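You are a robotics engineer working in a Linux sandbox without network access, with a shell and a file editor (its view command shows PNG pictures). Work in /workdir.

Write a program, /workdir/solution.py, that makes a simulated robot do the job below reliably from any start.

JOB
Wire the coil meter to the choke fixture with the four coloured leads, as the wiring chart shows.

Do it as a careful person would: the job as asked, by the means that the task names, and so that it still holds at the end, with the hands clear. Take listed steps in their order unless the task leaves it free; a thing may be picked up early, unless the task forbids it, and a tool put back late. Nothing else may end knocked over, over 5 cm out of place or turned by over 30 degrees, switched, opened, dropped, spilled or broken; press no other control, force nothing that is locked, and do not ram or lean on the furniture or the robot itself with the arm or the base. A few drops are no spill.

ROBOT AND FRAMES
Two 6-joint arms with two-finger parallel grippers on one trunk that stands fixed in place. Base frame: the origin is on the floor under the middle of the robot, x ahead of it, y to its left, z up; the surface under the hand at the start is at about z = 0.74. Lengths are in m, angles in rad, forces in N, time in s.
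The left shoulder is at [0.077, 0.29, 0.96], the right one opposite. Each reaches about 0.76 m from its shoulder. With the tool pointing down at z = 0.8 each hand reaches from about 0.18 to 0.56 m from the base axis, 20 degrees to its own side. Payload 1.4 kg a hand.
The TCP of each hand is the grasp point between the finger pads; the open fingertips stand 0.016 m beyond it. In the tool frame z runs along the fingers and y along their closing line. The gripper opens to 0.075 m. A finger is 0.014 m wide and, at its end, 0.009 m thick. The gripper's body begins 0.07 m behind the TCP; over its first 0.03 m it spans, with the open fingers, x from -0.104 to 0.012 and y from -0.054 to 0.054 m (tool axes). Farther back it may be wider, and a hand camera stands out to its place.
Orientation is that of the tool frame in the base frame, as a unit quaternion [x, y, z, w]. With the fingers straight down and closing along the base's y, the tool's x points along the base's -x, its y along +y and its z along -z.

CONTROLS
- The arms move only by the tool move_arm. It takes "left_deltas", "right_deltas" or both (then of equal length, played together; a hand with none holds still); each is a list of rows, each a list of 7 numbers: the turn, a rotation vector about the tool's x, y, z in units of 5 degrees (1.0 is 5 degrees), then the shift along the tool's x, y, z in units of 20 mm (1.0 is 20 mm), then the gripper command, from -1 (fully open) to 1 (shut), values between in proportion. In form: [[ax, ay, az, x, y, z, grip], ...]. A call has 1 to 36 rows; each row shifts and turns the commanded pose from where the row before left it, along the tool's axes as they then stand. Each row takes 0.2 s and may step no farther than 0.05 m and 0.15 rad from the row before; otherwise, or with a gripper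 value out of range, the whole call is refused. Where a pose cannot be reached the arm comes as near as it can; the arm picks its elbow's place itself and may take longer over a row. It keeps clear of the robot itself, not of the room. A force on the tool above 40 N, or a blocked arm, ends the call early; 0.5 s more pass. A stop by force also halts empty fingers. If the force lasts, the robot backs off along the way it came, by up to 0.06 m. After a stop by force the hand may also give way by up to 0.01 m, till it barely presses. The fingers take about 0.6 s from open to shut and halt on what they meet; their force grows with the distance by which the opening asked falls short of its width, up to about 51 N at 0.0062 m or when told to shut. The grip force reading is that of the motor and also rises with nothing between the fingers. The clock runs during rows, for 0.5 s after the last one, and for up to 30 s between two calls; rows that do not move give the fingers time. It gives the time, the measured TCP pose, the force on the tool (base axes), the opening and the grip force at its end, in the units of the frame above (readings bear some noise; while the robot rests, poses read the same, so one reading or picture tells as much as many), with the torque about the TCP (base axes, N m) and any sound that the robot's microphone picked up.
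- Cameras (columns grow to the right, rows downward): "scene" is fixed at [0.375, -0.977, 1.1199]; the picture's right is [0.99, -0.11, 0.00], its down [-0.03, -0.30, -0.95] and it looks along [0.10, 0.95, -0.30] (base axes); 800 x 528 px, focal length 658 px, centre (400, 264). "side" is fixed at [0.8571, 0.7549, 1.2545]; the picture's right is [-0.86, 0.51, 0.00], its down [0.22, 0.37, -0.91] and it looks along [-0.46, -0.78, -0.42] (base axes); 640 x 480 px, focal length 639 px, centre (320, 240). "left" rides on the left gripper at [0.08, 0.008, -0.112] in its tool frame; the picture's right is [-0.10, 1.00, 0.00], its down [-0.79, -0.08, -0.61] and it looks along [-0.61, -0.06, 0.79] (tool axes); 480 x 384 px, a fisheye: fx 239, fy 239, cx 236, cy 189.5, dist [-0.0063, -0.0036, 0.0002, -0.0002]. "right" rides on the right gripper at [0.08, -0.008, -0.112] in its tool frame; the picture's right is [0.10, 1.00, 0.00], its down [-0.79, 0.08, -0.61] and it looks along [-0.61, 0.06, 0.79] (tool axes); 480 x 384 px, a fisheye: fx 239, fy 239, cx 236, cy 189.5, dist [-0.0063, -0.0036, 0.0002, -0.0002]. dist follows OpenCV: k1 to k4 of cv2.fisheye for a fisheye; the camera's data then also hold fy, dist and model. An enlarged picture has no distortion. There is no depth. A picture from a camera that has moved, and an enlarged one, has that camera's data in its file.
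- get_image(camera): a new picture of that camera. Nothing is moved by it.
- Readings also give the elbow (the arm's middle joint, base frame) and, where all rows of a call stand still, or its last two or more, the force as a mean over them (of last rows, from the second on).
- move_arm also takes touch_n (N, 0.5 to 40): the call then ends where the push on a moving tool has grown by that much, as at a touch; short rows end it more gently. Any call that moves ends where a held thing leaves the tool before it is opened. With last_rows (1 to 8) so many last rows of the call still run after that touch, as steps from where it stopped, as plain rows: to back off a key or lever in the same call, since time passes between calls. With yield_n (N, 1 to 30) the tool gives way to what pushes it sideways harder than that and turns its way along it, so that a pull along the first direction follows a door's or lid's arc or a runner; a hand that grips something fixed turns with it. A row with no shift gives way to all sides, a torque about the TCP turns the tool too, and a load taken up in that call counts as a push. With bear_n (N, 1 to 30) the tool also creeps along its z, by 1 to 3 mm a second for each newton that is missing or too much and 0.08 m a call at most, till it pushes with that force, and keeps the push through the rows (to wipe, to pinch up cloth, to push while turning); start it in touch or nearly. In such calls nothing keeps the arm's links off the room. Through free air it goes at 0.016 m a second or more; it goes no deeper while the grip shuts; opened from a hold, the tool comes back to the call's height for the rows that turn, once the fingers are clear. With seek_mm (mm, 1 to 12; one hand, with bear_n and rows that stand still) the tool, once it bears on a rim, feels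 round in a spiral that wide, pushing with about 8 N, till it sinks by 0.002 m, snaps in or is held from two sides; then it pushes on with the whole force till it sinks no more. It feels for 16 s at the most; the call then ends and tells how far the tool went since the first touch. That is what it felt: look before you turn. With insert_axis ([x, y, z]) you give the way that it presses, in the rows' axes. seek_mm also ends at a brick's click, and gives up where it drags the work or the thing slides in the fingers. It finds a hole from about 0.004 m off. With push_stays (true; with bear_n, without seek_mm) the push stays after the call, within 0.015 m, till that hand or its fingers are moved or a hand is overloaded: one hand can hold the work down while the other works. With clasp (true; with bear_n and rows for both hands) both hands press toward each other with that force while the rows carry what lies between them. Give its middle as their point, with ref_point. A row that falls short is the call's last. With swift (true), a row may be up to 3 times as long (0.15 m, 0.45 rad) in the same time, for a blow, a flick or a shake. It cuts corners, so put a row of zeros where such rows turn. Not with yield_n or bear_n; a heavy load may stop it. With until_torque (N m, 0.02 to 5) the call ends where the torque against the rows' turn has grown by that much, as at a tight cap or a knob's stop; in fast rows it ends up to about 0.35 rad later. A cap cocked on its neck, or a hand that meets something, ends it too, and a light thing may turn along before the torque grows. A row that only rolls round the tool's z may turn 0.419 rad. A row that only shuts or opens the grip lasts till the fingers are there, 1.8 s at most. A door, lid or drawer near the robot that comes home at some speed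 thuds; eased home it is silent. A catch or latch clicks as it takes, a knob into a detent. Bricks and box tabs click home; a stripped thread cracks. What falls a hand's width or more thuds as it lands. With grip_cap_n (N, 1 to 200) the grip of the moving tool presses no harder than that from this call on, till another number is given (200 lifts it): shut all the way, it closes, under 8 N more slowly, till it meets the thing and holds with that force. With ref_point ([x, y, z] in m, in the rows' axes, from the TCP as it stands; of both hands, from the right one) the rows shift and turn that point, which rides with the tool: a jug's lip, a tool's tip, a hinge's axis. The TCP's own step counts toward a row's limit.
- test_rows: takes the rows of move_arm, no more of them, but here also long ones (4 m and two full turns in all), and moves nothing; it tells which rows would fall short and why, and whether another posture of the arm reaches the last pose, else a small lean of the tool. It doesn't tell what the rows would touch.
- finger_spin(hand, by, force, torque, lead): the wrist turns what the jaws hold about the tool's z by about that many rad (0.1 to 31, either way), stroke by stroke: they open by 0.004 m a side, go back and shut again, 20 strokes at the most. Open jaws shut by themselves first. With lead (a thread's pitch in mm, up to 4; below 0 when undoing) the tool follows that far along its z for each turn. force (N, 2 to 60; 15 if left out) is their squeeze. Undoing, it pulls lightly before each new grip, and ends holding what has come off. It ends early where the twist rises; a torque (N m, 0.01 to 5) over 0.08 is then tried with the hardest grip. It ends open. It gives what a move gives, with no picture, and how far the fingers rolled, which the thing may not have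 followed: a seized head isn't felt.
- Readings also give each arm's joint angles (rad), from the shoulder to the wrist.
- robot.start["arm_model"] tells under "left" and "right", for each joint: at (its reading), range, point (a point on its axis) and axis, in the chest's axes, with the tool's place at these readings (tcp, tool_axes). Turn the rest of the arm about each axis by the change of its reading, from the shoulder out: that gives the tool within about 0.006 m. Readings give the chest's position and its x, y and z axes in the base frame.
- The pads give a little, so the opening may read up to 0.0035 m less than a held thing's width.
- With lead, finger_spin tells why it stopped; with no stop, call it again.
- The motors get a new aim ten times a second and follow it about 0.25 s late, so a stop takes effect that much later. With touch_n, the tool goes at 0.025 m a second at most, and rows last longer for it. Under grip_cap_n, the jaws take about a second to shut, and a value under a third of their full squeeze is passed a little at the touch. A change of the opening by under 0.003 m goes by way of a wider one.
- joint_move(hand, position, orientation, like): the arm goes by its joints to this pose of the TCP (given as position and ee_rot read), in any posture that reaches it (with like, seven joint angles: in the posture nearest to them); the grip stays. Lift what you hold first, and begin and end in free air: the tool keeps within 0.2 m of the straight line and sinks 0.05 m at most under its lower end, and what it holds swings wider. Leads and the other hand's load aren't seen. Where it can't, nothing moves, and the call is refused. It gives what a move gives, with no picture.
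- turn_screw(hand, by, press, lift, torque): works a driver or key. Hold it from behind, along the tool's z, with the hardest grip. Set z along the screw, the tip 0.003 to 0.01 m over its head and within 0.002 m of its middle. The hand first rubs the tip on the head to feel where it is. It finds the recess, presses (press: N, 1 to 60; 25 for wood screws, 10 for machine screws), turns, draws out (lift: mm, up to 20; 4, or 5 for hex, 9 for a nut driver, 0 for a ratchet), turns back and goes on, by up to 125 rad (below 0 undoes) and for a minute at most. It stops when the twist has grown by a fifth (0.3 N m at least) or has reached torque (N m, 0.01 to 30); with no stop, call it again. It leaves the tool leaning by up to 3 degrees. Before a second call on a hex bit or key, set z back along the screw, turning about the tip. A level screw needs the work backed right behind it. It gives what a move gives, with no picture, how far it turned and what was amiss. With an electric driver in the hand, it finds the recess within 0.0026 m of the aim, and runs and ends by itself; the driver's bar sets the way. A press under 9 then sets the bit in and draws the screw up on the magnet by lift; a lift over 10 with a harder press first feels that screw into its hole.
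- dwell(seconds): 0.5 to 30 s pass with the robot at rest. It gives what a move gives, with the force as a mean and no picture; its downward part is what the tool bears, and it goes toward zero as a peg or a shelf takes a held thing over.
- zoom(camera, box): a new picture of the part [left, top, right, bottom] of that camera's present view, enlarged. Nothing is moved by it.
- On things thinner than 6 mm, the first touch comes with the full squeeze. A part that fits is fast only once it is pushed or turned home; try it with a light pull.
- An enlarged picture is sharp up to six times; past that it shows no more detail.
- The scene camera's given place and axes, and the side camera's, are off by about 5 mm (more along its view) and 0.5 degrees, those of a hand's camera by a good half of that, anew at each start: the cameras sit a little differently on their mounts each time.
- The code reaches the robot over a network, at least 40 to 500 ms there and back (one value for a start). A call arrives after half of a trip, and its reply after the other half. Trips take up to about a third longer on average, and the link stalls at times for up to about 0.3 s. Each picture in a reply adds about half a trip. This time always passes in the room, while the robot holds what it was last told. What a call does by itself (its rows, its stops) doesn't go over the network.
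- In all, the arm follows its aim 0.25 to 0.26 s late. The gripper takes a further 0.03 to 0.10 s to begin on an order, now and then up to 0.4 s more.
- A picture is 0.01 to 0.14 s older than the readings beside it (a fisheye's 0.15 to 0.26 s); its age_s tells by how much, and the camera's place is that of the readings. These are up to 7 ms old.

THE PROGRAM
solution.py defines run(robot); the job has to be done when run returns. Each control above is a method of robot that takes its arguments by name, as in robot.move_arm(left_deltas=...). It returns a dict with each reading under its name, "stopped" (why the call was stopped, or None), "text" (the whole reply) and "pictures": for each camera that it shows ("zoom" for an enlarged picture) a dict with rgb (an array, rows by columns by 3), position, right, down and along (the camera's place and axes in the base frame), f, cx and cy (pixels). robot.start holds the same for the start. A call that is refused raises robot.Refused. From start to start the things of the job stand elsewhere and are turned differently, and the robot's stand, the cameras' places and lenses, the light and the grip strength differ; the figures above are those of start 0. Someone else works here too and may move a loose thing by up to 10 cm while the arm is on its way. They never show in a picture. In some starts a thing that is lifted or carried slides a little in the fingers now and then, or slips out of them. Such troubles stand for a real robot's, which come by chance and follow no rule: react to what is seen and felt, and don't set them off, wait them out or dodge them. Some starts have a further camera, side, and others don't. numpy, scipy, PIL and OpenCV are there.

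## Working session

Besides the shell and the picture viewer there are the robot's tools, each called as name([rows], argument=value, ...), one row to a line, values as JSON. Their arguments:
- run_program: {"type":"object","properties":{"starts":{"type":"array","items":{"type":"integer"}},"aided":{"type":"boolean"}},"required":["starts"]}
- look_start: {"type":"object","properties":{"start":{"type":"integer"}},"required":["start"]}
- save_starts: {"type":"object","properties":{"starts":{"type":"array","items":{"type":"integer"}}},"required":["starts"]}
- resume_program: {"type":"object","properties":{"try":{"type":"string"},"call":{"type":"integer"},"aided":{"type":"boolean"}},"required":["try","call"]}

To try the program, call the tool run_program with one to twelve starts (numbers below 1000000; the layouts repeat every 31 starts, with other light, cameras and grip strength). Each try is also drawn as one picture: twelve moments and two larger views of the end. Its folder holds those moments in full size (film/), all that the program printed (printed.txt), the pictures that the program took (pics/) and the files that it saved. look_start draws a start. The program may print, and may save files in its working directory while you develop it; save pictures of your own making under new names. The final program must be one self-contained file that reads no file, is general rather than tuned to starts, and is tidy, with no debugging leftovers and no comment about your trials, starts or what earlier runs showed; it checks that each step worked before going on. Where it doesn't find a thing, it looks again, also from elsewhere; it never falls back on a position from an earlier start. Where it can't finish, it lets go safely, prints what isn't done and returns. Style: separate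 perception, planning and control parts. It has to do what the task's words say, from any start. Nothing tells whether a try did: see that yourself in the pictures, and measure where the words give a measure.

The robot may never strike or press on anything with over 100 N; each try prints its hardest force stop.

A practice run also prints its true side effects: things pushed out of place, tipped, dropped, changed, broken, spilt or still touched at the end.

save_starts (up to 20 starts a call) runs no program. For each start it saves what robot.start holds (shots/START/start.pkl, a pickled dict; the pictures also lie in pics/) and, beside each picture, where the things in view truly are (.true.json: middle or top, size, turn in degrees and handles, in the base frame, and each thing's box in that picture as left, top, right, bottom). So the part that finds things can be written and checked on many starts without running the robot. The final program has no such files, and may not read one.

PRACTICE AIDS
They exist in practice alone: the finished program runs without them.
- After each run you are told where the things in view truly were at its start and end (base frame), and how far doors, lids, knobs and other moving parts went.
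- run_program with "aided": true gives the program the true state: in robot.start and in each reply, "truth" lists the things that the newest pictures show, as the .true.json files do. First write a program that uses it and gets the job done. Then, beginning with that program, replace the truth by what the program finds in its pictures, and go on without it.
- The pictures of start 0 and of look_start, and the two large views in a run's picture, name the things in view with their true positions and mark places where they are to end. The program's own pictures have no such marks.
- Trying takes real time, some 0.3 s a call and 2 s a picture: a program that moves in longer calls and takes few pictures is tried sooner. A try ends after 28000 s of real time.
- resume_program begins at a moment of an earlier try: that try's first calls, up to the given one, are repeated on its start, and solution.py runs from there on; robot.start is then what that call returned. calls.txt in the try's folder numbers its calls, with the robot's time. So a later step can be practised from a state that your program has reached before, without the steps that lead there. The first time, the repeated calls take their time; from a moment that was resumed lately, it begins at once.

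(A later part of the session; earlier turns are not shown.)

```bash
cd /workdir; cat src/p80_job.py
```

```text
# ======================================================================
# Control: the job
# ======================================================================

class Job:
    """The steps of the job."""

    def __init__(self, cell):
        self.cell = cell
        self.failed, self.misses = [], 0
        self.middle = np.mean([cell.estimate.box(kind).p[1] for kind in KINDS])
        self.homes = {colour: np.mean([track.pose.p[1] for track in cell.lying[colour]] or [self.middle])
                      for colour in COLOURS}
        self.order = sorted(COLOURS, key=self.rank)

    def rank(self, colour):
        """Free leads go from the outside in, and leave room for caught ones, whose side goes first."""
        aside = self.homes[colour] - self.middle
        side_waits = not any(aside * (self.homes[other] - self.middle) > 0 for other in self.cell.caught)
        return (side_waits, 1, abs(aside)) if colour in self.cell.caught else (side_waits, 0, -abs(aside))

    def boxes_for(self, colour):
        """The boxes, the one nearer to where a lead first lay first."""
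        return sorted(KINDS, key=lambda kind: abs(self.cell.estimate.box(kind).p[1] - self.homes[colour]))

    def ends(self):
        return [(colour, kind) for colour in self.order for kind in self.boxes_for(colour)]

    def undone(self):
        return [end for end in self.ends() if self.cell.standing.get(end, 1) > SEATED_GAP]

    def untried(self, picks):
        """The first of some picks that has not failed before; or None."""
        return next((pick for pick in picks if not any(
            (pick.arm, pick.grip) == (old.arm, old.grip)
            and np.linalg.norm(pick.track.pose.p - old.track.pose.p) < 0.012 for old in self.failed)), None)

    def take(self, colour, picks):
        """Grip a plug by the first untried one of some picks: that pick, and its handling if it worked."""
        pick = self.untried(picks)
        if pick is None:
            return None, None
        note("PICK", colour, pick.arm.side, pick.track.pose.p, pick.grip, pick.regrip, pick.spot and (pick.spot.p, heading(pick.spot.R[:, 2]) * 57.3), truth(colour))  # DEV
        handling = Handling(self.cell, pick.arm, colour)
        if handling.take_cable(pick.track.pose, pick.grip) if pick.length else handling.take(pick.track, pick.grip):
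            self.misses = 0
            return pick, handling
        self.failed.append(pick)
        self.misses += 1
        return pick, None

    def draw_out(self, colour, kind, tracks):
        """Free a lead that is caught under a box; False if there is no way to try."""
        cell, anchor, mate = self.cell, self.cell.caught[colour], self.cell.mate(colour, kind)
        hand = cell.hands[0 if anchor[1] > self.middle else 1]
        note("DRAW", colour, anchor)  # DEV
        pick, handling = self.take(colour, hoisting_picks(hand, cell.room(colour), tracks, anchor, mate, cell.bench))
        if not pick or (handling and handling.hoist(anchor, mate, pick.spot, pick.grip)):
            del cell.caught[colour]
        elif handling and hand.snagged:
            self.failed.append(pick)
        if handling:
            handling.let_go()
            cell.estimate.loosen()
            cell.locate_box(cell.box_near(anchor), [hand])
        return pick is not None

    def drag(self, colour, kind, tracks):
        """Bring a plug that cannot be taken into the open by its cable; False if there is no way to try."""
        cell = self.cell
        for track in tracks or cell.lying[colour]:
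            place = track.pose.apply([0, 0, -0.06])
            hand = next((h for h in cell.hands_near(place) if cell.go_to_see(h, place, 0.3)), None)
            if hand:
                hand.opening = hand.WIDE
                cell.notice_leads(hand.look())
            note("DRAG", colour, track.pose.p, [(h.p, w) for h, w in cable_holds(cell.cables[colour], track.pose.p)])  # DEV
            pick, handling = self.take(colour, dragging_picks(
                cell.hands_near(place), cell.room(colour), cable_holds(cell.cables[colour], track.pose.p),
                cell.socket(colour, kind), cell.mate(colour, kind), cell.bench))
            if handling:
                cell.forget(colour, track)
                handling.drag(pick.spot, pick.grip, pick.length)
            if pick:
                return True
        return False

    def spread(self, colour, tracks):
        """Push a plug and its close neighbour apart; False if there is no way to try."""
        note("SPREAD", colour)  # DEV
        pick, handling = self.take(colour, spreading_picks(self.cell.hands, self.cell.room(colour), tracks))
        if handling:
            handling.spread()
            handling.let_go()
        return pick is not None

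    def plug_in(self, handling, kind):
        """Plug in a plug held with the plugging grip, or else put it back."""
        cell, hand, colour = self.cell, handling.hand, handling.colour
        plugging, origin = Plugging(cell, hand, colour, kind), levelled(hand.pose @ handling.held)
        if not (plugging.aim_for(handling.held) and cell.carry(hand, plugging.tool_over(0.035))):
            handling.let_go()
        elif plugging.stand():
            hand.set_opening(PASSING_OPENING)
            plugging.press_home()
        else:
            hand.glide(hand.pose.shifted(0.03 * UP))
            room = cell.room(colour)
            spots = laying_spots(room, origin, plugging.socket, cell.mate(colour, kind), cell.bench)
            handling.set_down(next((spot for spot in spots if can_take(hand, room, spot, PLUGGING_GRIP, 0.008)),
                                   origin), PLUGGING_GRIP)
            handling.let_go()
            cell.locate_box(kind, [hand])

    def bring(self, colour, kind, tracks):
        """Take a loose plug to its socket on a box, or a step towards that; False if there is no way."""
        cell = self.cell
        room, box, socket = cell.room(colour), cell.estimate.box(kind), cell.socket(colour, kind)
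        pluggers = [hand for hand in cell.hands if plugging_azimuth(hand, room, box, socket) is not None]
        pick, handling = self.take(colour, possible_picks(cell.hands, pluggers, room, tracks, socket,
                                                          cell.mate(colour, kind), cell.bench))
        if handling:
            pick.arm.snagged = False
            if pick.spot is not None and not (handling.set_down(pick.spot, pick.grip) and pick.regrip):
                handling.let_go()
            elif pick.spot is None or handling.regrip(pick.grip):
                self.plug_in(handling, kind)
            else:
                self.failed.append(pick._replace(track=expected(pick.spot, [0] * 3, [0, 0])))
            if pick.arm.snagged:
                culprit = cell.estimate.box(cell.box_near(pick.track.pose.p))
                cell.caught[colour] = nearest_foot(culprit, pick.track.pose.apply([0, 0, -0.1]))
        return pick is not None

    def advance(self, colour, kind):
        """Do the next thing that brings a loose end nearer to its socket; False if there is nothing to try."""
        cell, tracks = self.cell, []
        for tracks in cell.locate_plugs(colour):
            note("END", colour, kind.name, len(tracks))  # DEV
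            if self.misses < 2 and ((colour in cell.caught and self.draw_out(colour, kind, tracks))
                                    or self.bring(colour, kind, tracks)):
                return True
        self.misses = 0
        return (self.spread(colour, tracks) or (colour not in cell.caught and self.drag(colour, kind, tracks))
                or (colour in cell.caught and self.draw_out(colour, kind, tracks)) or self.bring(colour, kind, tracks))

    def connect(self, colour, kind):
        """Bring a loose end of a lead into its socket on a box."""
        self.misses = 0
        for _ in range(12):
            if (colour, kind) in self.cell.standing or not self.advance(colour, kind):
                break
        note("NOPICK", colour, kind.name, truth(colour)) if (colour, kind) not in self.cell.standing else 0  # DEV

    def press_again(self, colour, kind):
        """Go back to a plug that stands in its socket but is not home."""
        cell = self.cell
        for hand in cell.hands_near(cell.socket(colour, kind)):
            plugging = Plugging(cell, hand, colour, kind)
            if plugging.aim_for(held_pose(PLUGGING_GRIP)):
                hand.opening = PASSING_OPENING
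                cell.travel(hand, plugging.tool_over(0.01).shifted(-0.03 * bearing(plugging.azimuth)))
                if plugging.look(by_labels=True)[1] is not None:
                    return plugging.press_home()

    def work(self):
        """Plug everything in and inspect it, and go over what is amiss again."""
        for _ in range(4):
            for end in self.undone():
                if end in self.cell.standing:
                    self.press_again(*end)
                else:
                    self.connect(*end)
            for kind in KINDS:
                self.cell.inspect(kind)
            if not self.undone():
                return


def run(robot):
    robot = Recorder(robot)  # DEV
    cell, job = Cell(robot), None
    try:
        cell.survey()
        job = Job(cell)
        job.work()
    except (CannotFinish, robot.Refused) as trouble:
        print("Stopped early:", trouble)
    for hand in cell.hands:
        if hand.opening == 0:
            hand.set_opening(PASSING_OPENING)
        if hand in cell.unparked:
            cell.park(hand)
    if job is None:
        print("Not done: no lead is plugged in.")
    for colour, kind in job.undone() if job else ():
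        print(f"Not done: the {colour} lead is not home in socket "
              f"{kind.sockets[cell.wiring[colour][kind]]} of the {kind.name}.")
    print("cpu", int(time.process_time()))  # DEV
```

```bash
cd /workdir; cat src/p75_handling.py
```

```text
# ======================================================================
# Control: taking and laying down
# ======================================================================

class Handling:
    """One hand's work with the loose plugs of one lead."""

    def __init__(self, cell, hand, colour):
        self.cell, self.hand, self.colour = cell, hand, colour
        self.held = None

    def take(self, track, grip):
        """Grip a lying plug; False if that failed."""
        cell, hand = self.cell, self.hand
        cell.forget(self.colour, track)
        room, more = cell.room(self.colour), 2 * abs(grip.aside)
        plug = taking_pose(hand, room, track, grip, 0.001) or levelled(track.pose)
        hand.opening = more + next((
            opening for opening in (0.03, 0.024)
            if opening + more <= hand.WIDE
            and room.clearance(grip_pose(plug, grip), opening + more, room.lying + room.boxes) > 0.003), 0.019)
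        cell.travel(hand, grip_pose(plug, grip, 0.04))
        return self.close_on(widened(track, [0.001, 0.005, 0.005], [0.12, 0.05]), grip, False)

    def close_on(self, track, grip, resting):
        """Set the open fingers down round a plug, guided by the camera, and shut them."""
        hand, room = self.hand, self.cell.room(self.colour)
        for step in range(7):
            view = hand.look(track.pose.p, 0.075)
            seen = sight_plug(view, self.colour, track, hand.fingers)
            plug = seen and taking_pose(hand, room, seen, grip, -0.002, 0.5)
            if plug is None:
                break
            track, pose, goal = seen, hand.pose, grip_pose(plug, grip)
            while not (step or resting or grip.aside) and hand.opening > 0.02 and leads_beside(view, plug, hand.opening):
                hand.opening -= 0.0055
            play = hand.opening / 2 - PLUG_RADIUS - abs(grip.aside)
            above, aside, along = np.abs(plug.local(pose.p) - plug.local(goal.p))
            askew = pose.gap(goal)[1]
            note("take", resting, along * 1e3, aside * 1e3, above * 1e3, askew * 57.3, plug.p, angle_between(plug.R[:, 2], track.pose.R[:, 2]) * 57.3, truth(self.colour))  # DEV
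            astride = resting and aside < play + 0.001
            if astride and aside < 0.003 and along < 0.003 + 0.001 * step and askew < 0.3:
                opening = hand.opening
                hand.ease(0)
                if hand.holds_plug and (grip.aside or hand.width < 2.1 * PLUG_RADIUS):
                    self.held = squared(pose.inverse() @ levelled(track.pose))
                    return True
                hand.set_opening(max(opening, PASSING_OPENING))
                break
            if astride:
                hand.glide(goal.shifted(0.003 * UP))
            if astride or (not resting and aside < 0.7 * play and askew < 0.1 and above < 0.025):
                resting = hand.touch_down(goal)
                rise = hand.pose.p[2] - goal.p[2]
                if rise > 0.008:
                    break
                track, resting = track._replace(pose=track.pose.shifted(resting * rise * UP)), True
            else:
                resting = False
                if not hand.glide(goal.shifted(0.016 * UP)):
                    break
            track = widened(track, [0.0003, 0.002, 0.003], [0.08, 0.05])
        self.cell.remember(self.colour, [track])
        hand.glide(hand.pose.shifted(0.03 * UP))
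        return False

    def take_cable(self, hold, grip):
        """Grip the cable where it lies on the bench; False if that failed."""
        hand = self.hand
        hand.opening = PASSING_OPENING
        self.cell.travel(hand, grip_pose(hold, grip, 0.04))
        for _ in range(2):
            hold = cable_at(hand.look(hold.p, 0.09), self.colour, hold)
            if hold is None or not hand.glide(grip_pose(hold, grip, 0.016)):
                return False
        hand.touch_down(grip_pose(hold, grip))
        hand.ease(0)
        note("CABLE", hold.p, hand.pose.p, hand.width * 1e3)  # DEV
        if hand.width < 0.002:
            self.let_go()
        return hand.opening == 0

    def drag(self, place, grip, length):
        """Lift the held cable until its plug hangs, and lay it down backwards so that the plug trails."""
        tool = grip_pose(place, grip, 0.004)
        self.cell.carry(self.hand, tool.shifted(length * (UP + 0.6 * place.R[:, 2])), tool, height=length + 0.03)
        self.let_go(length)

    def hoist(self, anchor, mate, spot, grip):
        """Draw the held lead out from under a box, and bring its plug down on a spot.

        The other hand holds the far side of the box down, and feels if the box comes along.
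        """
        cell, hand, tool = self.cell, self.hand, grip_pose(spot, grip)
        helper = cell.other(hand)
        rest = cell.hold_down(helper, cell.box_near(anchor))

        def held_back():
            helper.read(hand.reply)
            note("HELPER", (helper.pose.p - rest) * 1e3, helper.force)  # DEV
            return hand.force[2] < -MOST_PULL or np.linalg.norm(helper.pose.p - rest) > 0.025

        onward = run_in(hand, cell.room(), tool, spot.R[:, 2])
        freed = hand.carry(hoisting_path(hand, hand.pose, anchor, mate, onward), held_back, 0.06)
        if freed:
            hand.touch_down(tool)
        helper.glide(helper.pose.shifted(0.04 * UP))
        helper.opening = helper.WIDE
        return freed

    def spread(self):
        """Push apart two plugs that are held side by side on the bench."""
        hand, down = self.hand, self.hand.pose
        hand.set_opening(hand.width + 0.007)
        hand.glide(down.shifted(0.02 * UP), pace=0.3)
        hand.set_opening(0)
        hand.touch_down(down.shifted(0.004 * UP))
        hand.set_opening(0.04)

    def set_down(self, spot, grip):
        """Bring the held plug down on a spot, still holding it; False if it did not get there."""
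        cell, hand = self.cell, self.hand
        tool = grip_pose(spot, grip)
        if not hand.holds_plug or not cell.carry(hand, *run_in(hand, cell.room(), tool, spot.R[:, 2])):
            return False
        hand.touch_down(tool)
        return hand.holds_plug

    def let_go(self, length=0.0):
        """Open the fingers and lift them off; the plug should be this far from them towards the robot."""
        hand = self.hand
        place = hand.pose.p * [1, 1, 0] + [-0.7 * length, 0, BENCH]
        self.cell.remember(self.colour, [expected(lying_plug(place, np.pi), [0.01] * 3, [1, 1])])
        hand.ease(max(hand.width, PASSING_OPENING))
        hand.glide(hand.pose.shifted(0.03 * UP))

    def regrip(self, grip):
        """Change to the plugging grip on a plug just set down, keeping it between the fingers."""
        hand = self.hand
        hand.set_opening(CAGE_OPENING)
        hand.touch_down(hand.pose)
        plug = levelled(hand.pose @ held_pose(grip))
        hand.send(hand.aims([hand.nearest(grip_pose(plug, Grip(tilt), -0.001))
                             for tilt in np.linspace(grip.tilt, PLUGGING_GRIP.tilt, 8)]), pace=0.5)
        return self.close_on(expected(plug, [0.001, 0.002, 0.006], [0.1, 0.15]), PLUGGING_GRIP, True)


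# ======================================================================
# Control: plugging in
# ======================================================================

class Plugging:
    """One hand's work at one socket, with the other hand's camera watching from the side."""

    def __init__(self, cell, hand, colour, kind):
        self.cell, self.hand, self.colour, self.kind = cell, hand, colour, kind
        self.watcher = cell.other(hand)
        self.azimuth = self.held = self.socket = self.watching_poses = None

    def aim_for(self, held):
        """Choose the direction from which to plug in with this grip; False if there is none."""
        cell = self.cell
        self.held, self.socket = held, cell.socket(self.colour, self.kind)
        self.azimuth = plugging_azimuth(self.hand, cell.room(self.colour, self.kind),
                                        cell.estimate.box(self.kind), self.socket, held)
        return self.azimuth is not None

    def tool_over(self, height):
        """The tool's pose that has the pin's tip this high over the socket."""
        return upright_plug(self.socket, self.azimuth, PIN_LENGTH + height) @ self.held.inverse()

    def look(self, by_labels=False):
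        """The hand's own close view of the socket, and the box in it (None if it is not there)."""
        cell, kind = self.cell, self.kind
        box = cell.estimate.box(kind)
        plate = cell.socket(self.colour, kind) + box.R @ [BOX_FRONT, 0, -kind.plate]
        view, box = cell.view_of_box(self.hand, kind, 0.42 * (plate + self.hand.pose.p) + 0.16 * box.p,
                                     0.15, by_labels)
        if box is not None:
            self.socket = cell.socket(self.colour, kind, box)
        return view, box

    def watch(self):
        """The watching hand's close view of the socket, placed in the box's frame; or None."""
        view, box = self.cell.view_of_box(self.watcher, self.kind, self.socket + 0.015 * UP, 0.17, False)
        return box and view.placed(box.inverse() @ view.pose)

    def move_watcher(self):
        pose = next(self.watching_poses, None)
        note("watcher", pose and pose.p)  # DEV
        return pose is not None and self.cell.cross(self.watcher, pose)

    def measure_held(self, by_labels):
        """Find where the plug is in the hand, by both cameras; False if the socket is not seen.

        A plug that is held by the very fingertips need not be square between them.
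        """
        hand, side_view = self.hand, self.watch()
        view, box = self.look(by_labels)
        if box is None:
            if by_labels or side_view is None:
                return False
            box, self.socket = self.cell.estimate.box(self.kind), self.cell.socket(self.colour, self.kind)
        fingers = Fingers(Pose(np.zeros(3)), hand.width)
        track = side_view and sight_plug(side_view.placed(hand.pose.inverse() @ box @ side_view.pose), self.colour,
                                         expected(self.held, [0.004, 0.0006, 0.004], [0.015, 0.25]), fingers, 0.5)
        if track is None and self.move_watcher():
            return self.measure_held(False)
        track = track or expected(self.held, [0.0003, 0.0006, 0.003], [0.015, 0.01])
        if held_pose(PLUGGING_GRIP).local(track.pose.p)[0] < -0.003:
            track = widened(track, [0, 0.001, 0], [0.06, 0])
        track = sight_plug(view.placed(hand.mount), self.colour, track, fingers, 0.45) or track
        self.held = track.pose
        return True

    def stand(self):
        """Push the held plug into the socket until it stands there; False if that failed."""
        hand, room = self.hand, self.cell.room(self.colour, self.kind)
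        self.watching_poses = itertools.islice(self.watcher.watching_poses(room, self.socket, self.azimuth), 0, 9, 3)
        self.move_watcher()
        misses, pressed, tolerance = 0, False, 0.001
        for step in range(16):
            if not hand.holds_plug or not self.measure_held(step == 0):
                return False
            plug = hand.pose @ self.held
            tip = tip_of(plug)
            height, miss = tip[2] - self.socket[2], np.linalg.norm((tip - self.socket)[:2])
            lean = angle_between(plug.R[:, 2], -UP)
            note("stand", self.colour, self.kind.name, "tip", (tip - self.socket) @ rotation(self.azimuth * UP) * 1e3, "lean", plug.R[:, 2] @ rotation(self.azimuth * UP) * 57.3, "held", held_pose(PLUGGING_GRIP).local(self.held.p) * 1e3, rotation_vector(held_pose(PLUGGING_GRIP).R.T @ self.held.R) * 57.3, truth(self.colour))  # DEV
            if height < -0.007:
                return True
            if pressed and height > -0.003:
                misses, pressed = misses + 1, False
                hand.glide(hand.pose.shifted(0.005 * UP))
                if misses == 3:
                    return False
            elif height < -0.003 or (height < 0.006 and miss < tolerance and lean < 0.06):
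                depth = height + PIN_LENGTH - FIRST_STOP
                stages = [(height + 0.002, 0), (height + 0.005, 1.5), (depth, 3.5), (depth + 0.002, STAND_FORCE)]
                hand.press(tip, [stage for stage in stages if stage[0] > 0], depth)
                pressed = True
            elif can_press(hand, room, self.tool_over(FIRST_STOP - PIN_LENGTH), self.socket, STAND_FORCE) \
                    or self.aim_for(self.held):
                hand.settle(self.tool_over(0.012 if height > 0.025 else 0.003))
                tolerance = min(tolerance + 0.00015, 0.002)
            else:
                return False
        return False

    def press_home(self):
        """Grip the standing plug steeply and press it until it snaps in."""
        hand, room = self.hand, self.cell.room(self.colour, self.kind)
        forces = iter((HOME_FORCE, 1.3 * HOME_FORCE, 1.6 * HOME_FORCE))
        gap, moves = FIRST_STOP, 0
        grip = homing_pose(hand, room, self.socket, self.azimuth)
        grip = grip and grip.shifted(-self.socket)
        while grip and moves < 8:
            goal = grip.shifted(self.socket)
            miss = goal.local(hand.pose.p)
            note("home", self.colour, self.kind.name, gap * 1e3, miss * 1e3, truth(self.colour))  # DEV
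            if moves == 0 or abs(miss[1]) > 0.0015 or np.linalg.norm(miss) > 0.004:
                hand.glide(goal)
                moves += 1
            else:
                force = next(forces, None)
                if force is None:
                    break
                hand.set_opening(0)
                if hand.holds_plug:
                    hand.press(self.socket, [(0.5 * gap, 0.5 * force), (gap, force)], gap)
                hand.set_opening(PASSING_OPENING)
            view, box = self.look()
            gap = box and standing_gap(view, self.colour, self.socket, hand.fingers)
            if gap is None or gap < SEATED_GAP:
                break
        hand.glide(hand.pose.shifted(0.015 * UP - 0.035 * bearing(self.azimuth)))
        note("DONE", self.colour, self.kind.name, gap and gap * 1e3, truth(self.colour))  # DEV
        self.cell.standing[self.colour, self.kind] = FIRST_STOP if gap is None else gap
```

```bash
cd /workdir; cat src/p70_cell.py src/p60_hand.py
```

```text
# ======================================================================
# Control: looking and getting about
# ======================================================================

class CannotFinish(Exception):
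    """Something that the job needs was not found."""


class Cell:
    """What is known about the bench, and the moves and looks that keep it up to date."""

    def __init__(self, robot):
        self.robot = robot
        self.estimate = Estimate()
        self.hands = [Hand(robot, side, self.estimate) for side in ("left", "right")]
        self.unparked = set(self.hands)
        self.wiring = self.bench = None
        self.lying = {colour: [] for colour in COLOURS}
        self.cables = {colour: np.zeros((0, 3)) for colour in COLOURS}
        self.standing, self.caught = {}, {}

    def socket(self, colour, kind, box=None):
        return (box or self.estimate.box(kind)).apply(socket_place(self.wiring[colour][kind]))

    def mate(self, colour, kind):
        """Where the other end of a lead is plugged in, if it is."""
        other = next(other for other in KINDS if other is not kind)
        return self.socket(colour, other) if (colour, other) in self.standing else None

    def room(self, colour=None, kind=None):
        """The obstacles, less the cable of a lead in work and its plug on a box."""
        return Room({kind: self.estimate.box(kind) for kind in self.estimate.found},
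                    [upright_plug(self.socket(*end), 0, 0) for end in self.standing if end != (colour, kind)],
                    [track.pose for tracks in self.lying.values() for track in tracks],
                    np.vstack([points for other, points in self.cables.items() if other != colour]))

    def box_near(self, point):
        return min(KINDS, key=lambda kind: np.linalg.norm(self.estimate.box(kind).p - point))

    def other(self, hand):
        return next(other for other in self.hands if other is not hand)

    def hands_near(self, point):
        return sorted(self.hands, key=lambda hand: np.linalg.norm(hand.chain.points[0] - point))

    def way(self, hand, goal, *onward, height=0.03):
        """A hand's path over all that is in the way to a pose, and on through others."""
        far = np.linalg.norm((goal.p - hand.pose.p)[:2]) > 0.16
        path = hand.route(self.room(), hand.pose, goal, max(hand.opening, hand.width),
                          BENCH + max(height, 0.15 * far))
        return path + [q for a, b in itertools.pairwise([goal, *onward]) for q in hand.line(a, b)]

    def make_way(self, hand):
        for other in self.unparked - {hand}:
            self.park(other)
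        self.unparked.add(hand)

    def cross(self, hand, goal):
        self.unparked.add(hand)
        if hand.follow(self.way(hand, goal), clear=True):
            return True
        if "other arm" in hand.reply["text"]:
            hand.glide(hand.pose.shifted([0, 0.06 * hand.sign, 0.03]))
        return hand.follow(self.way(hand, goal), clear=True)

    def travel(self, hand, goal):
        """Bring an empty hand to a pose, with the other hand parked."""
        self.make_way(hand)
        return self.cross(hand, goal)

    def carry(self, hand, goal, *onward, height=0.03):
        self.make_way(hand)
        return hand.carry(self.way(hand, goal, *onward, height=height))

    def park(self, hand):
        shoulder = hand.chain.points[0]
        outward = hand.sign * np.radians(50)
        place = shoulder * [1, 1, 0] + 0.26 * bearing(outward) + (BENCH + 0.25) * UP
        self.cross(hand, Pose(place, tool_axes(outward, 0.15)))
        self.unparked.discard(hand)

    def go_to_see(self, hand, target, distance, **wishes):
        pose = hand.viewpoint(self.room(), np.array(target), distance, **wishes)
        note("go_to_see", hand.side, target, pose and pose.p)  # DEV
        return pose is not None and self.travel(hand, pose)

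    def take_in(self, hand, kind, sighting):
        """Learn from a sighting of a box; gives that box's pose as seen, or None."""
        if sighting is None or sighting.met < 100:
            note("no sighting", kind.name, sighting and sighting.met)  # DEV
            return None
        seen = hand.pose.inverse() @ sighting.pose
        if not self.estimate.observe(hand.side, hand.chain, hand.reading, kind,
                                     sighting._replace(pose=seen)):
            return None
        return hand.pose @ seen

    def measure(self, hand, kind):
        """Measure a box from where a hand is; if it is not where expected, search the view."""
        def closely(guess):
            view = hand.look(guess.p, 0.25)
            return self.take_in(hand, kind, measure_box(view, kind, guess, 0.04)) is not None

        if kind in self.estimate.found and closely(self.estimate.box(kind)):
            return True
        rough = find_box(hand.look(), kind)
        return rough is not None and closely(rough.pose)

    def locate_box(self, kind, hands):
        """Look for a box, where it was last seen first and then all over the bench."""
        places = [self.estimate.box(kind).p] if kind in self.estimate.found else []
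        places += [(x, y, kind.top) for x in (0.45, 0.55, 0.35) for y in (0, 0.2, -0.2)]
        for place, hand in itertools.product(places, hands):
            if self.go_to_see(hand, place, 0.28, tilts=(25, 35, 15)) and self.measure(hand, kind):
                return
        raise CannotFinish(f"the {kind.name} was not found")

    def view_of_box(self, hand, kind, point, span, by_labels):
        """A close view round a point, and a box's pose as that view shows it (or None)."""
        view, box = hand.look(point, span), self.estimate.box(kind)
        sighting = (measure_box(view, kind, box, 0.03) if by_labels
                    else fit_box(view, kind, align_box(view, kind, box, 0.01)))
        box = self.take_in(hand, kind, sighting)
        return view.placed(hand.pose @ hand.mount), box

    def hold_down(self, hand, kind):
        """Press a box onto the bench with shut fingers; gives the place where the hand rests."""
        def steadying():
            return steadying_pose(hand, self.room(), self.estimate.box(kind), self.other(hand).pose)

        tool = steadying()
        if tool and self.cross(hand, tool.shifted(0.08 * UP)) and self.measure(hand, kind):
            tool, hand.opening = steadying() or tool, 0
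            hand.glide(tool.shifted(0.015 * UP))
            hand.touch_down(tool)
            hand.press(hand.pose.apply([0, 0, FINGERTIP]), [(0, STEADYING_FORCE)])
            note("HOLD", hand.side, tool.p, hand.pose.p, hand.force, hands_apart(tool, self.other(hand).pose))  # DEV
        return hand.pose.p

    def locate_camera(self, hand):
        place = locate_camera(hand.look(hand.pose.p, 0.16).placed(hand.mount), hand.width)
        note("camera", hand.side, hand.mount.p * 1e3, place is not None and place * 1e3)  # DEV
        if place is not None:
            hand.mount.p = place
        return place is not None

    def chart_views(self):
        """Pictures that may show the chart: from the fixed cameras, then from the hands."""
        def with_closer(camera, view):
            yield view
            extent = chart_extent(view)
            if extent is not None:
                yield View(enlarged(self.robot, camera, view, *extent)).placed(view.pose)

        for camera in ("scene", "side"):
            if camera in self.robot.start["pictures"]:
                yield from with_closer(camera, View(self.robot.start["pictures"][camera]))
        behind = self.estimate.box(FIXTURE).p * [0, 1, 0] + [self.estimate.box(METER).p[0] + 0.27, 0, 0]
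        for aside, distance in itertools.product((-0.08, 0.12, -0.28, 0.32), (0.48, 0.56)):
            target = behind + [0, aside, BENCH + 0.12]
            hand = self.hands_near(target)[0]
            if self.go_to_see(hand, target, distance, tilts=(52, 45, 60)):
                yield from with_closer(hand.side, hand.look())

    def loose_count(self, colour):
        return sum((colour, kind) not in self.standing for kind in KINDS)

    def remember(self, colour, tracks):
        """Put plugs just seen in the place of those known before."""
        others = [old for old in self.lying[colour]
                  if all(np.linalg.norm(old.pose.p - new.pose.p) > 0.02 for new in tracks)]
        self.lying[colour] = (tracks + others)[:self.loose_count(colour)]

    def forget(self, colour, track):
        self.lying[colour] = [other for other in self.lying[colour]
                              if np.linalg.norm(other.pose.p - track.pose.p) > 0.01]

    def plug_places(self, view, colour):
        """Where a wide view may show loose plugs of a lead."""
        room, eye = self.room(), view.pose.p
        plugged = [self.socket(*end) + up * UP for end in self.standing if end[0] == colour
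                   for up in (0.005, 0.02, 0.035)]
        places = [room.resting_place(eye, ray) for ray in thick_spots(view, colour)
                  if all(np.linalg.norm(np.cross(ray, point - eye)) > 0.011 for point in plugged)]
        return [place for place in places if place is not None]

    def notice_leads(self, view):
        """Bring what is known of all loose plugs and cables up to date with a wide view."""
        for colour in COLOURS:
            old = self.cables[colour]
            self.cables[colour] = np.vstack([old[~view.shows(view.project(old))], cable_points(view, colour)])
            places = self.plug_places(view, colour) if self.loose_count(colour) else []
            found = distinct(plug_near(view, colour, place, 0.002, 0.02, 0.8) for place in places)
            self.remember(colour, found)
            note("noticed", colour, [(t.pose.p, heading(t.pose.R[:, 2]) * 57.3) for t in found]) if found else 0  # DEV

    def caught_at(self, colour, hand):
        """Where a lead runs under or onto a box, nearest to its outer front corner; None if it lies free."""
        plugs, room = [track.pose.p for track in self.lying[colour]], self.room()
        runs = cable_runs(self.cables[colour], plugs) if len(plugs) == 2 else []
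        gaps = [room.distances(run + 0.01 * UP, room.boxes) for run in runs]
        ends = [run[gap.argmin()] for run, gap in zip(runs, gaps)]
        if runs and min(map(np.min, gaps)) < (0.01 if len(runs) == 2 else -0.005):
            corner = self.estimate.box(self.box_near(ends[0])).apply([BOX_FRONT, hand.sign * BOX_HALF, 0])
            return min(ends, key=lambda end: np.linalg.norm(end - corner))
        return None

    def side_places(self):
        """Where to look for leads: beside and between the boxes, nearer and farther."""
        middle = np.mean([self.estimate.box(kind).p for kind in KINDS], axis=0) * [1, 1, 0]
        return [middle + [x, y, BENCH] for x in (-0.08, -0.17, 0.03) for y in (0.38, -0.38, 0)]

    def locate_plugs(self, colour):
        """Look for the loose plugs of a lead, where last seen first and then all over.

        Gives those found so far each time that there are more, until all are found.
        """
        known, found = [track.pose.p for track in self.lying[colour]], []
        around = sorted(self.side_places(), key=lambda place: sum(np.linalg.norm(place - p) for p in known))
        for place, distance in [(place, 0.22) for place in known] + [(place, 0.33) for place in around]:
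            if len(found) >= self.loose_count(colour):
                return
            hand = next((h for h in self.hands_near(place) if self.go_to_see(h, place, distance)), None)
            if hand is None:
                continue
            view = hand.look()
            self.notice_leads(view)
            tracks = self.measure_plugs(hand, colour, self.plug_places(view, colour), found)
            if len(tracks) > len(found):
                found = tracks
                self.remember(colour, found)
                yield found

    def measure_plugs(self, hand, colour, places, tracks):
        """Some plugs, and those that closer pictures show at some places or right beside them."""
        def beside_first():
            return [track.pose.apply([0, aside, 0]) for track in tracks[:1] for aside in (-0.016, 0.016)]

        view = None
        for place in places[:4]:
            if len(tracks) < self.loose_count(colour):
                if view is None or not view.shows(view.project(place), 70):
                    view = hand.look(place, 0.15)
                tracks = distinct([*tracks, plug_near(view, colour, place, 0.003, 0.12, 0.8)
                                   or plug_near(view, colour, place, 0.02, 0.6, 0.65)])
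        for place in beside_first() if view and len(tracks) < self.loose_count(colour) else ():
            tracks = distinct([*tracks, plug_near(view, colour, place, 0.003, 0.12, 0.65)])
        return tracks[:self.loose_count(colour)]

    def inspect(self, kind):
        """Look at the plugs on a box, from several sides if need be, and note how each sits."""
        gaps = {colour: np.inf for colour in COLOURS if (colour, kind) in self.standing}
        for swing, hand in itertools.product((0, 0.45, -0.45), self.hands_near(self.estimate.box(kind).p)):
            middle = self.estimate.box(kind).p + 0.012 * UP
            doubtful = [colour for colour, gap in gaps.items() if gap > SEATED_GAP]
            if doubtful and self.go_to_see(hand, middle, 0.3, tilts=(42, 35, 50), swing=swing):
                view, box = self.view_of_box(hand, kind, middle, 0.23, True)
                if box is None:
                    self.measure(hand, kind)
                for colour in doubtful if box else ():
                    gap = standing_gap(view, colour, self.socket(colour, kind, box))
                    note("CHECK", colour, kind.name, gap and gap * 1e3, truth(colour))  # DEV
                    if gap is not None:
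                        gaps[colour] = min(gaps[colour], gap)
        for colour, gap in gaps.items():
            self.standing[colour, kind] = gap
            if np.isinf(gap):
                del self.standing[colour, kind]

    def survey(self):
        """Find the boxes, calibrate both hands on them, read the chart and find the leads."""
        for hand, kind in zip(self.hands, KINDS):
            self.locate_camera(hand)
            self.measure(hand, kind)
        for kind in KINDS:
            if kind not in self.estimate.found:
                self.locate_box(kind, self.hands)
        meter = self.estimate.box(METER).p
        self.bench = Bench(meter[0] - 0.215, meter[1] - 0.62, meter[1] + 0.4)
        for hand, place, kinds in zip(self.hands, self.side_places(), (KINDS[::-1], KINDS)):
            for kind in kinds:
                if self.go_to_see(hand, self.estimate.box(kind).p, 0.24, tilts=(30, 40, 20)):
                    self.measure(hand, kind)
            farther = place + [0.14, -0.06 * hand.sign, 0]
            for target, distance, tilts in ((place, 0.34, (10, 20, 30)), (farther, 0.4, (28, 35, 20))):
                if self.go_to_see(hand, target, distance, tilts=tilts):
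                    self.notice_leads(hand.look())
            for colour in COLOURS:
                point = self.caught_at(colour, hand)
                if point is not None and self.hands_near(self.lying[colour][0].pose.p)[0] is hand:
                    self.caught[colour] = point
        note("caught", self.caught)  # DEV
        self.wiring = next(filter(None, map(read_chart, self.chart_views())), None)
        if self.wiring is None:
            raise CannotFinish("the wiring chart could not be read")
        note("wiring", {c: [k.sockets[i] for k, i in e.items()] for c, e in self.wiring.items()})  # DEV


# ======================================================================
# Control: one hand
# ======================================================================

class Hand(Arm):
    """An arm with its gripper and camera; it makes up for the sag and friction of its joints."""

    PLAY = 1e-3 * np.array([2, 3, 3, 4, 3, 3])
    WIDE, FREE_STRAIN, SNAG_STRAIN = 0.075, 0.015, 0.024

    def __init__(self, robot, side, estimate):
        start = robot.start
        chest = Pose(start["chest position"], nearest_rotation(np.transpose(start["chest axes"])))
        super().__init__(side, Chain(start["arm_model"][side], chest), estimate)
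        self.robot = robot
        self.read(start)
        estimate.add_arm(side, self.chain, self.reading)
        self.aim, self.sag, self.free_sag, self.sense = self.reading, *np.zeros((3, 6))
        self.opening, self.snagged, self.unsure = self.WIDE, False, False
        self.lens = View(start["pictures"][side])
        self.mount = self.pose.inverse() @ self.lens.pose

    def read(self, reply):
        axes, self.reply = Rotation.from_quat(reply[self.side + "_ee_rot"]).as_matrix(), reply
        self.reading = self.chain.angles(Pose(reply[self.side + "_position"], axes))
        self.width = reply[self.side + "_grip_width"]
        self.force = np.array(reply[self.side + "_force"])

    @property
    def angles(self):
        return self.reading + self.offsets

    @property
    def pose(self):
        return self.chain.pose(self.angles)

    @property
    def holds_plug(self):
        return self.opening == 0 and self.width > 1.3 * PLUG_RADIUS

    @property
    def fingers(self):
        return Fingers(self.pose, self.width)

    @property
    def lag(self):
        """How far each joint falls short of its command, beyond its known sag and play."""
        return self.aim - self.reading - self.PLAY * self.sense - self.sag

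    @property
    def strain(self):
        """How far something holds the hand back from where it was sent."""
        return float(np.linalg.norm(self.chain.jacobian(self.angles, self.pose.p)[:3] @ self.lag))

    def look(self, point=None, span=None):
        """A picture from this hand, or an enlarged one of the span around a point."""
        self.lens.pose = self.pose @ self.mount
        if point is None:
            picture = self.robot.get_image(camera=self.side)["pictures"][self.side]
        else:
            picture = enlarged(self.robot, self.side, self.lens, self.lens.project(point),
                               span * self.lens.scale_at(point))
        view = View(picture)
        view.pose = self.lens.pose
        record(self, view)  # DEV
        return view

    def rows(self, aims, pace):
        """Rows that lead the commanded pose through these joint angles, easing in and out."""
        way = [self.aim]
        for aim in aims:
            way += list(np.linspace(way[-1], aim, 2 + int(np.abs(aim - way[-1]).max() / 0.1))[1:])
        poses = [self.chain.pose(q) for q in way]
        effort = np.cumsum([0] + [max(np.divide(a.gap(b), (0.04, 0.12))) / pace + 1e-6
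                                  for a, b in itertools.pairwise(poses)])
        steps = np.array([0.35])
        while steps.sum() < effort[-1]:
            ramp = 0.35 * np.arange(1, len(steps) + 2)
            steps = np.minimum(np.minimum(ramp, ramp[::-1]), 1)
        marks = np.cumsum(steps) / steps.sum() * effort[-1]
        stations = np.transpose([np.interp(marks, effort, joint) for joint in np.transpose(way)])
        poses = [poses[0]] + [self.chain.pose(q) for q in stations]
        return [self.row(a.inverse() @ b) for a, b in itertools.pairwise(poses)]

    def row(self, step=Pose(np.zeros(3))):
        return [*map(float, np.degrees(rotation_vector(step.R)) / 5), *map(float, step.p / 0.02),
                float(1 - 2 * self.opening / self.WIDE)]

    def play(self, rows):
        """Play rows; False if they were cut short, which also resets the commanded pose."""
        for first in range(0, len(rows), 36):
            reply = self.robot.move_arm(**{self.side + "_deltas": rows[first:first + 36]})
            self.read(reply)
            note("play", self.side, len(rows), self.pose.p, "strain", self.strain * 1e3, "F", reply[self.side + "_force"], "w", self.width, odd(reply))  # DEV
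            if reply["stopped"] or "out of reach" in reply["text"]:
                self.aim, self.sag, self.unsure = self.reading + self.free_sag, self.free_sag, True
                return False
        return True

    def aims(self, path):
        """What to command for a path of true joint angles."""
        aims = []
        for before, q in itertools.pairwise([self.angles, *path]):
            self.sense = np.where(np.abs(q - before) > 0.0012, np.sign(q - before), self.sense)
            aims.append(q - self.offsets + self.sag + self.PLAY * self.sense)
        return aims

    def send(self, *legs, pace=1.0):
        """Play lists of commanded joint angles, with a short rest after each."""
        rows = []
        for leg in legs:
            leg = np.clip(leg, self.chain.limits[:, 0] + 0.005, self.chain.limits[:, 1] - 0.005)
            rows += self.rows(leg, pace) + [self.row()]
            self.aim = leg[-1]
        return self.play(rows)

    def follow(self, path, pace=1.0, clear=False):
        """Move, and learn from it how far the joints sag here; clear says that the end is in free air.

        After a stop it is not known what the arm was last told, so that is learnt instead.
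        """
        arrived, free = self.send(self.aims(path), pace=pace), self.strain < self.FREE_STRAIN
        if arrived and self.unsure:
            self.aim, self.unsure = self.aim - self.lag, not clear
        elif arrived and clear:
            self.sag = self.free_sag = self.sag + self.lag
        elif free:
            self.sag = self.sag + self.lag
        return arrived and free

    def stages(self, path, length):
        """A path cut into pieces over which the hand moves by about this length."""
        way = [q for a, b in itertools.pairwise([self.angles, *path])
               for q in np.linspace(a, b, 2 + int(np.abs(b - a).max() / 0.04))[1:]]
        places = np.array([self.pose.p] + [self.chain.pose(q).p for q in way])
        covered = np.cumsum(np.linalg.norm(np.diff(places, axis=0), axis=1))
        count = 1 + int(covered[-1] / length)
        ends = np.searchsorted(covered, covered[-1] * np.arange(1, count) / count)
        return [list(piece) for piece in np.split(np.array(way), ends) if len(piece)]

    def carry(self, path, held_back=None, stride=0.075):
        """Follow a path with a lead in short stages; if it holds the hand back, go back again."""
        held_back = held_back or (lambda: self.strain > self.SNAG_STRAIN)
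        done, stages, self.snagged = [self.angles], self.stages(path, stride), False
        gripped = self.width
        for stage in stages:
            arrived = self.send(self.aims(stage))
            note("TUG", self.strain * 1e3, self.pose.p, self.force, self.width * 1e3) if stride < 0.07 else 0  # DEV
            if self.width < 0.7 * gripped:
                return False
            done += stage
            landed = stage is stages[-1] and self.force[2] > 1
            if not arrived or (held_back() and not landed):
                self.snagged = arrived
                note("SNAG", self.strain * 1e3, self.pose.p)  # DEV
                for back in self.stages(done[-2::-1], 0.1):
                    if not self.send(self.aims(back)) or self.force[2] > 6:
                        break
                return False
        if self.strain < self.FREE_STRAIN:
            self.sag = self.sag + self.lag
        return True

    def glide(self, *goals, pace=0.6):
        """Move in straight lines through some poses."""
        return self.follow([q for a, b in itertools.pairwise([self.pose, *goals])
                            for q in self.line(a, b)], pace)

    def settle(self, goal):
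        """Move to a pose just below, with each joint coming to rest from its usual side."""
        q = self.nearest(goal)
        sense = np.where(self.chain.jacobian(q, goal.p)[2] < 0.01, 1, -1)
        aims = self.aims([*self.line(self.pose, self.chain.pose(q - 0.008 * sense)), q])
        if self.send(aims[:-1], aims[-1:], pace=0.6) and self.strain < self.FREE_STRAIN:
            self.sag = self.sag + self.lag

    def touch_down(self, goal):
        """Lower the hand a little past a pose, and on until it rests lightly on something."""
        for depth in (0.002, 0.006, 0.01):
            self.send(self.aims(self.line(self.pose, goal.shifted(-depth * UP))), pace=0.3)
            if self.pose.p[2] > goal.p[2] - depth + 0.001 and self.force[2] > 1.5:
                return True
        return False

    def press(self, point, stages, rest=None):
        """Push a point down in stages of (depth, force); ease off at the depth rest, if given."""
        poses = [self.pose.shifted(-depth * UP) for depth, _ in stages]
        path = [self.nearest(pose, 0) for pose in poses]
        pushing = [aim + loaded(self, q, point - depth * UP, -force * UP)
                   for aim, q, (depth, force) in zip(self.aims(path), path, stages)]
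        eased = [] if rest is None else [self.aims([self.nearest(self.pose.shifted(-rest * UP), 0)])]
        return self.send(pushing, pushing[-1:], *eased, pace=0.25)

    def set_opening(self, opening):
        self.opening = opening
        self.play([self.row()])

    def ease(self, opening):
        """Stop bearing on what the hand rests on, and then move the fingers."""
        rows = self.rows([self.reading + self.sag], 1)
        self.aim, self.opening = self.reading + self.sag, opening
        if not self.play(rows + [self.row()]):
            self.set_opening(opening)


def enlarged(robot, camera, lens, middle, size):
    """The picture of a square of a camera's view, kept within that view."""
    size = int(np.clip(size, 80, min(lens.size) - 2))
    left, top = (int(v) for v in np.clip(middle - size / 2, 0, lens.size - size))
    return robot.zoom(camera=camera, box=[left, top, left + size, top + size])["pictures"]["zoom"]
```

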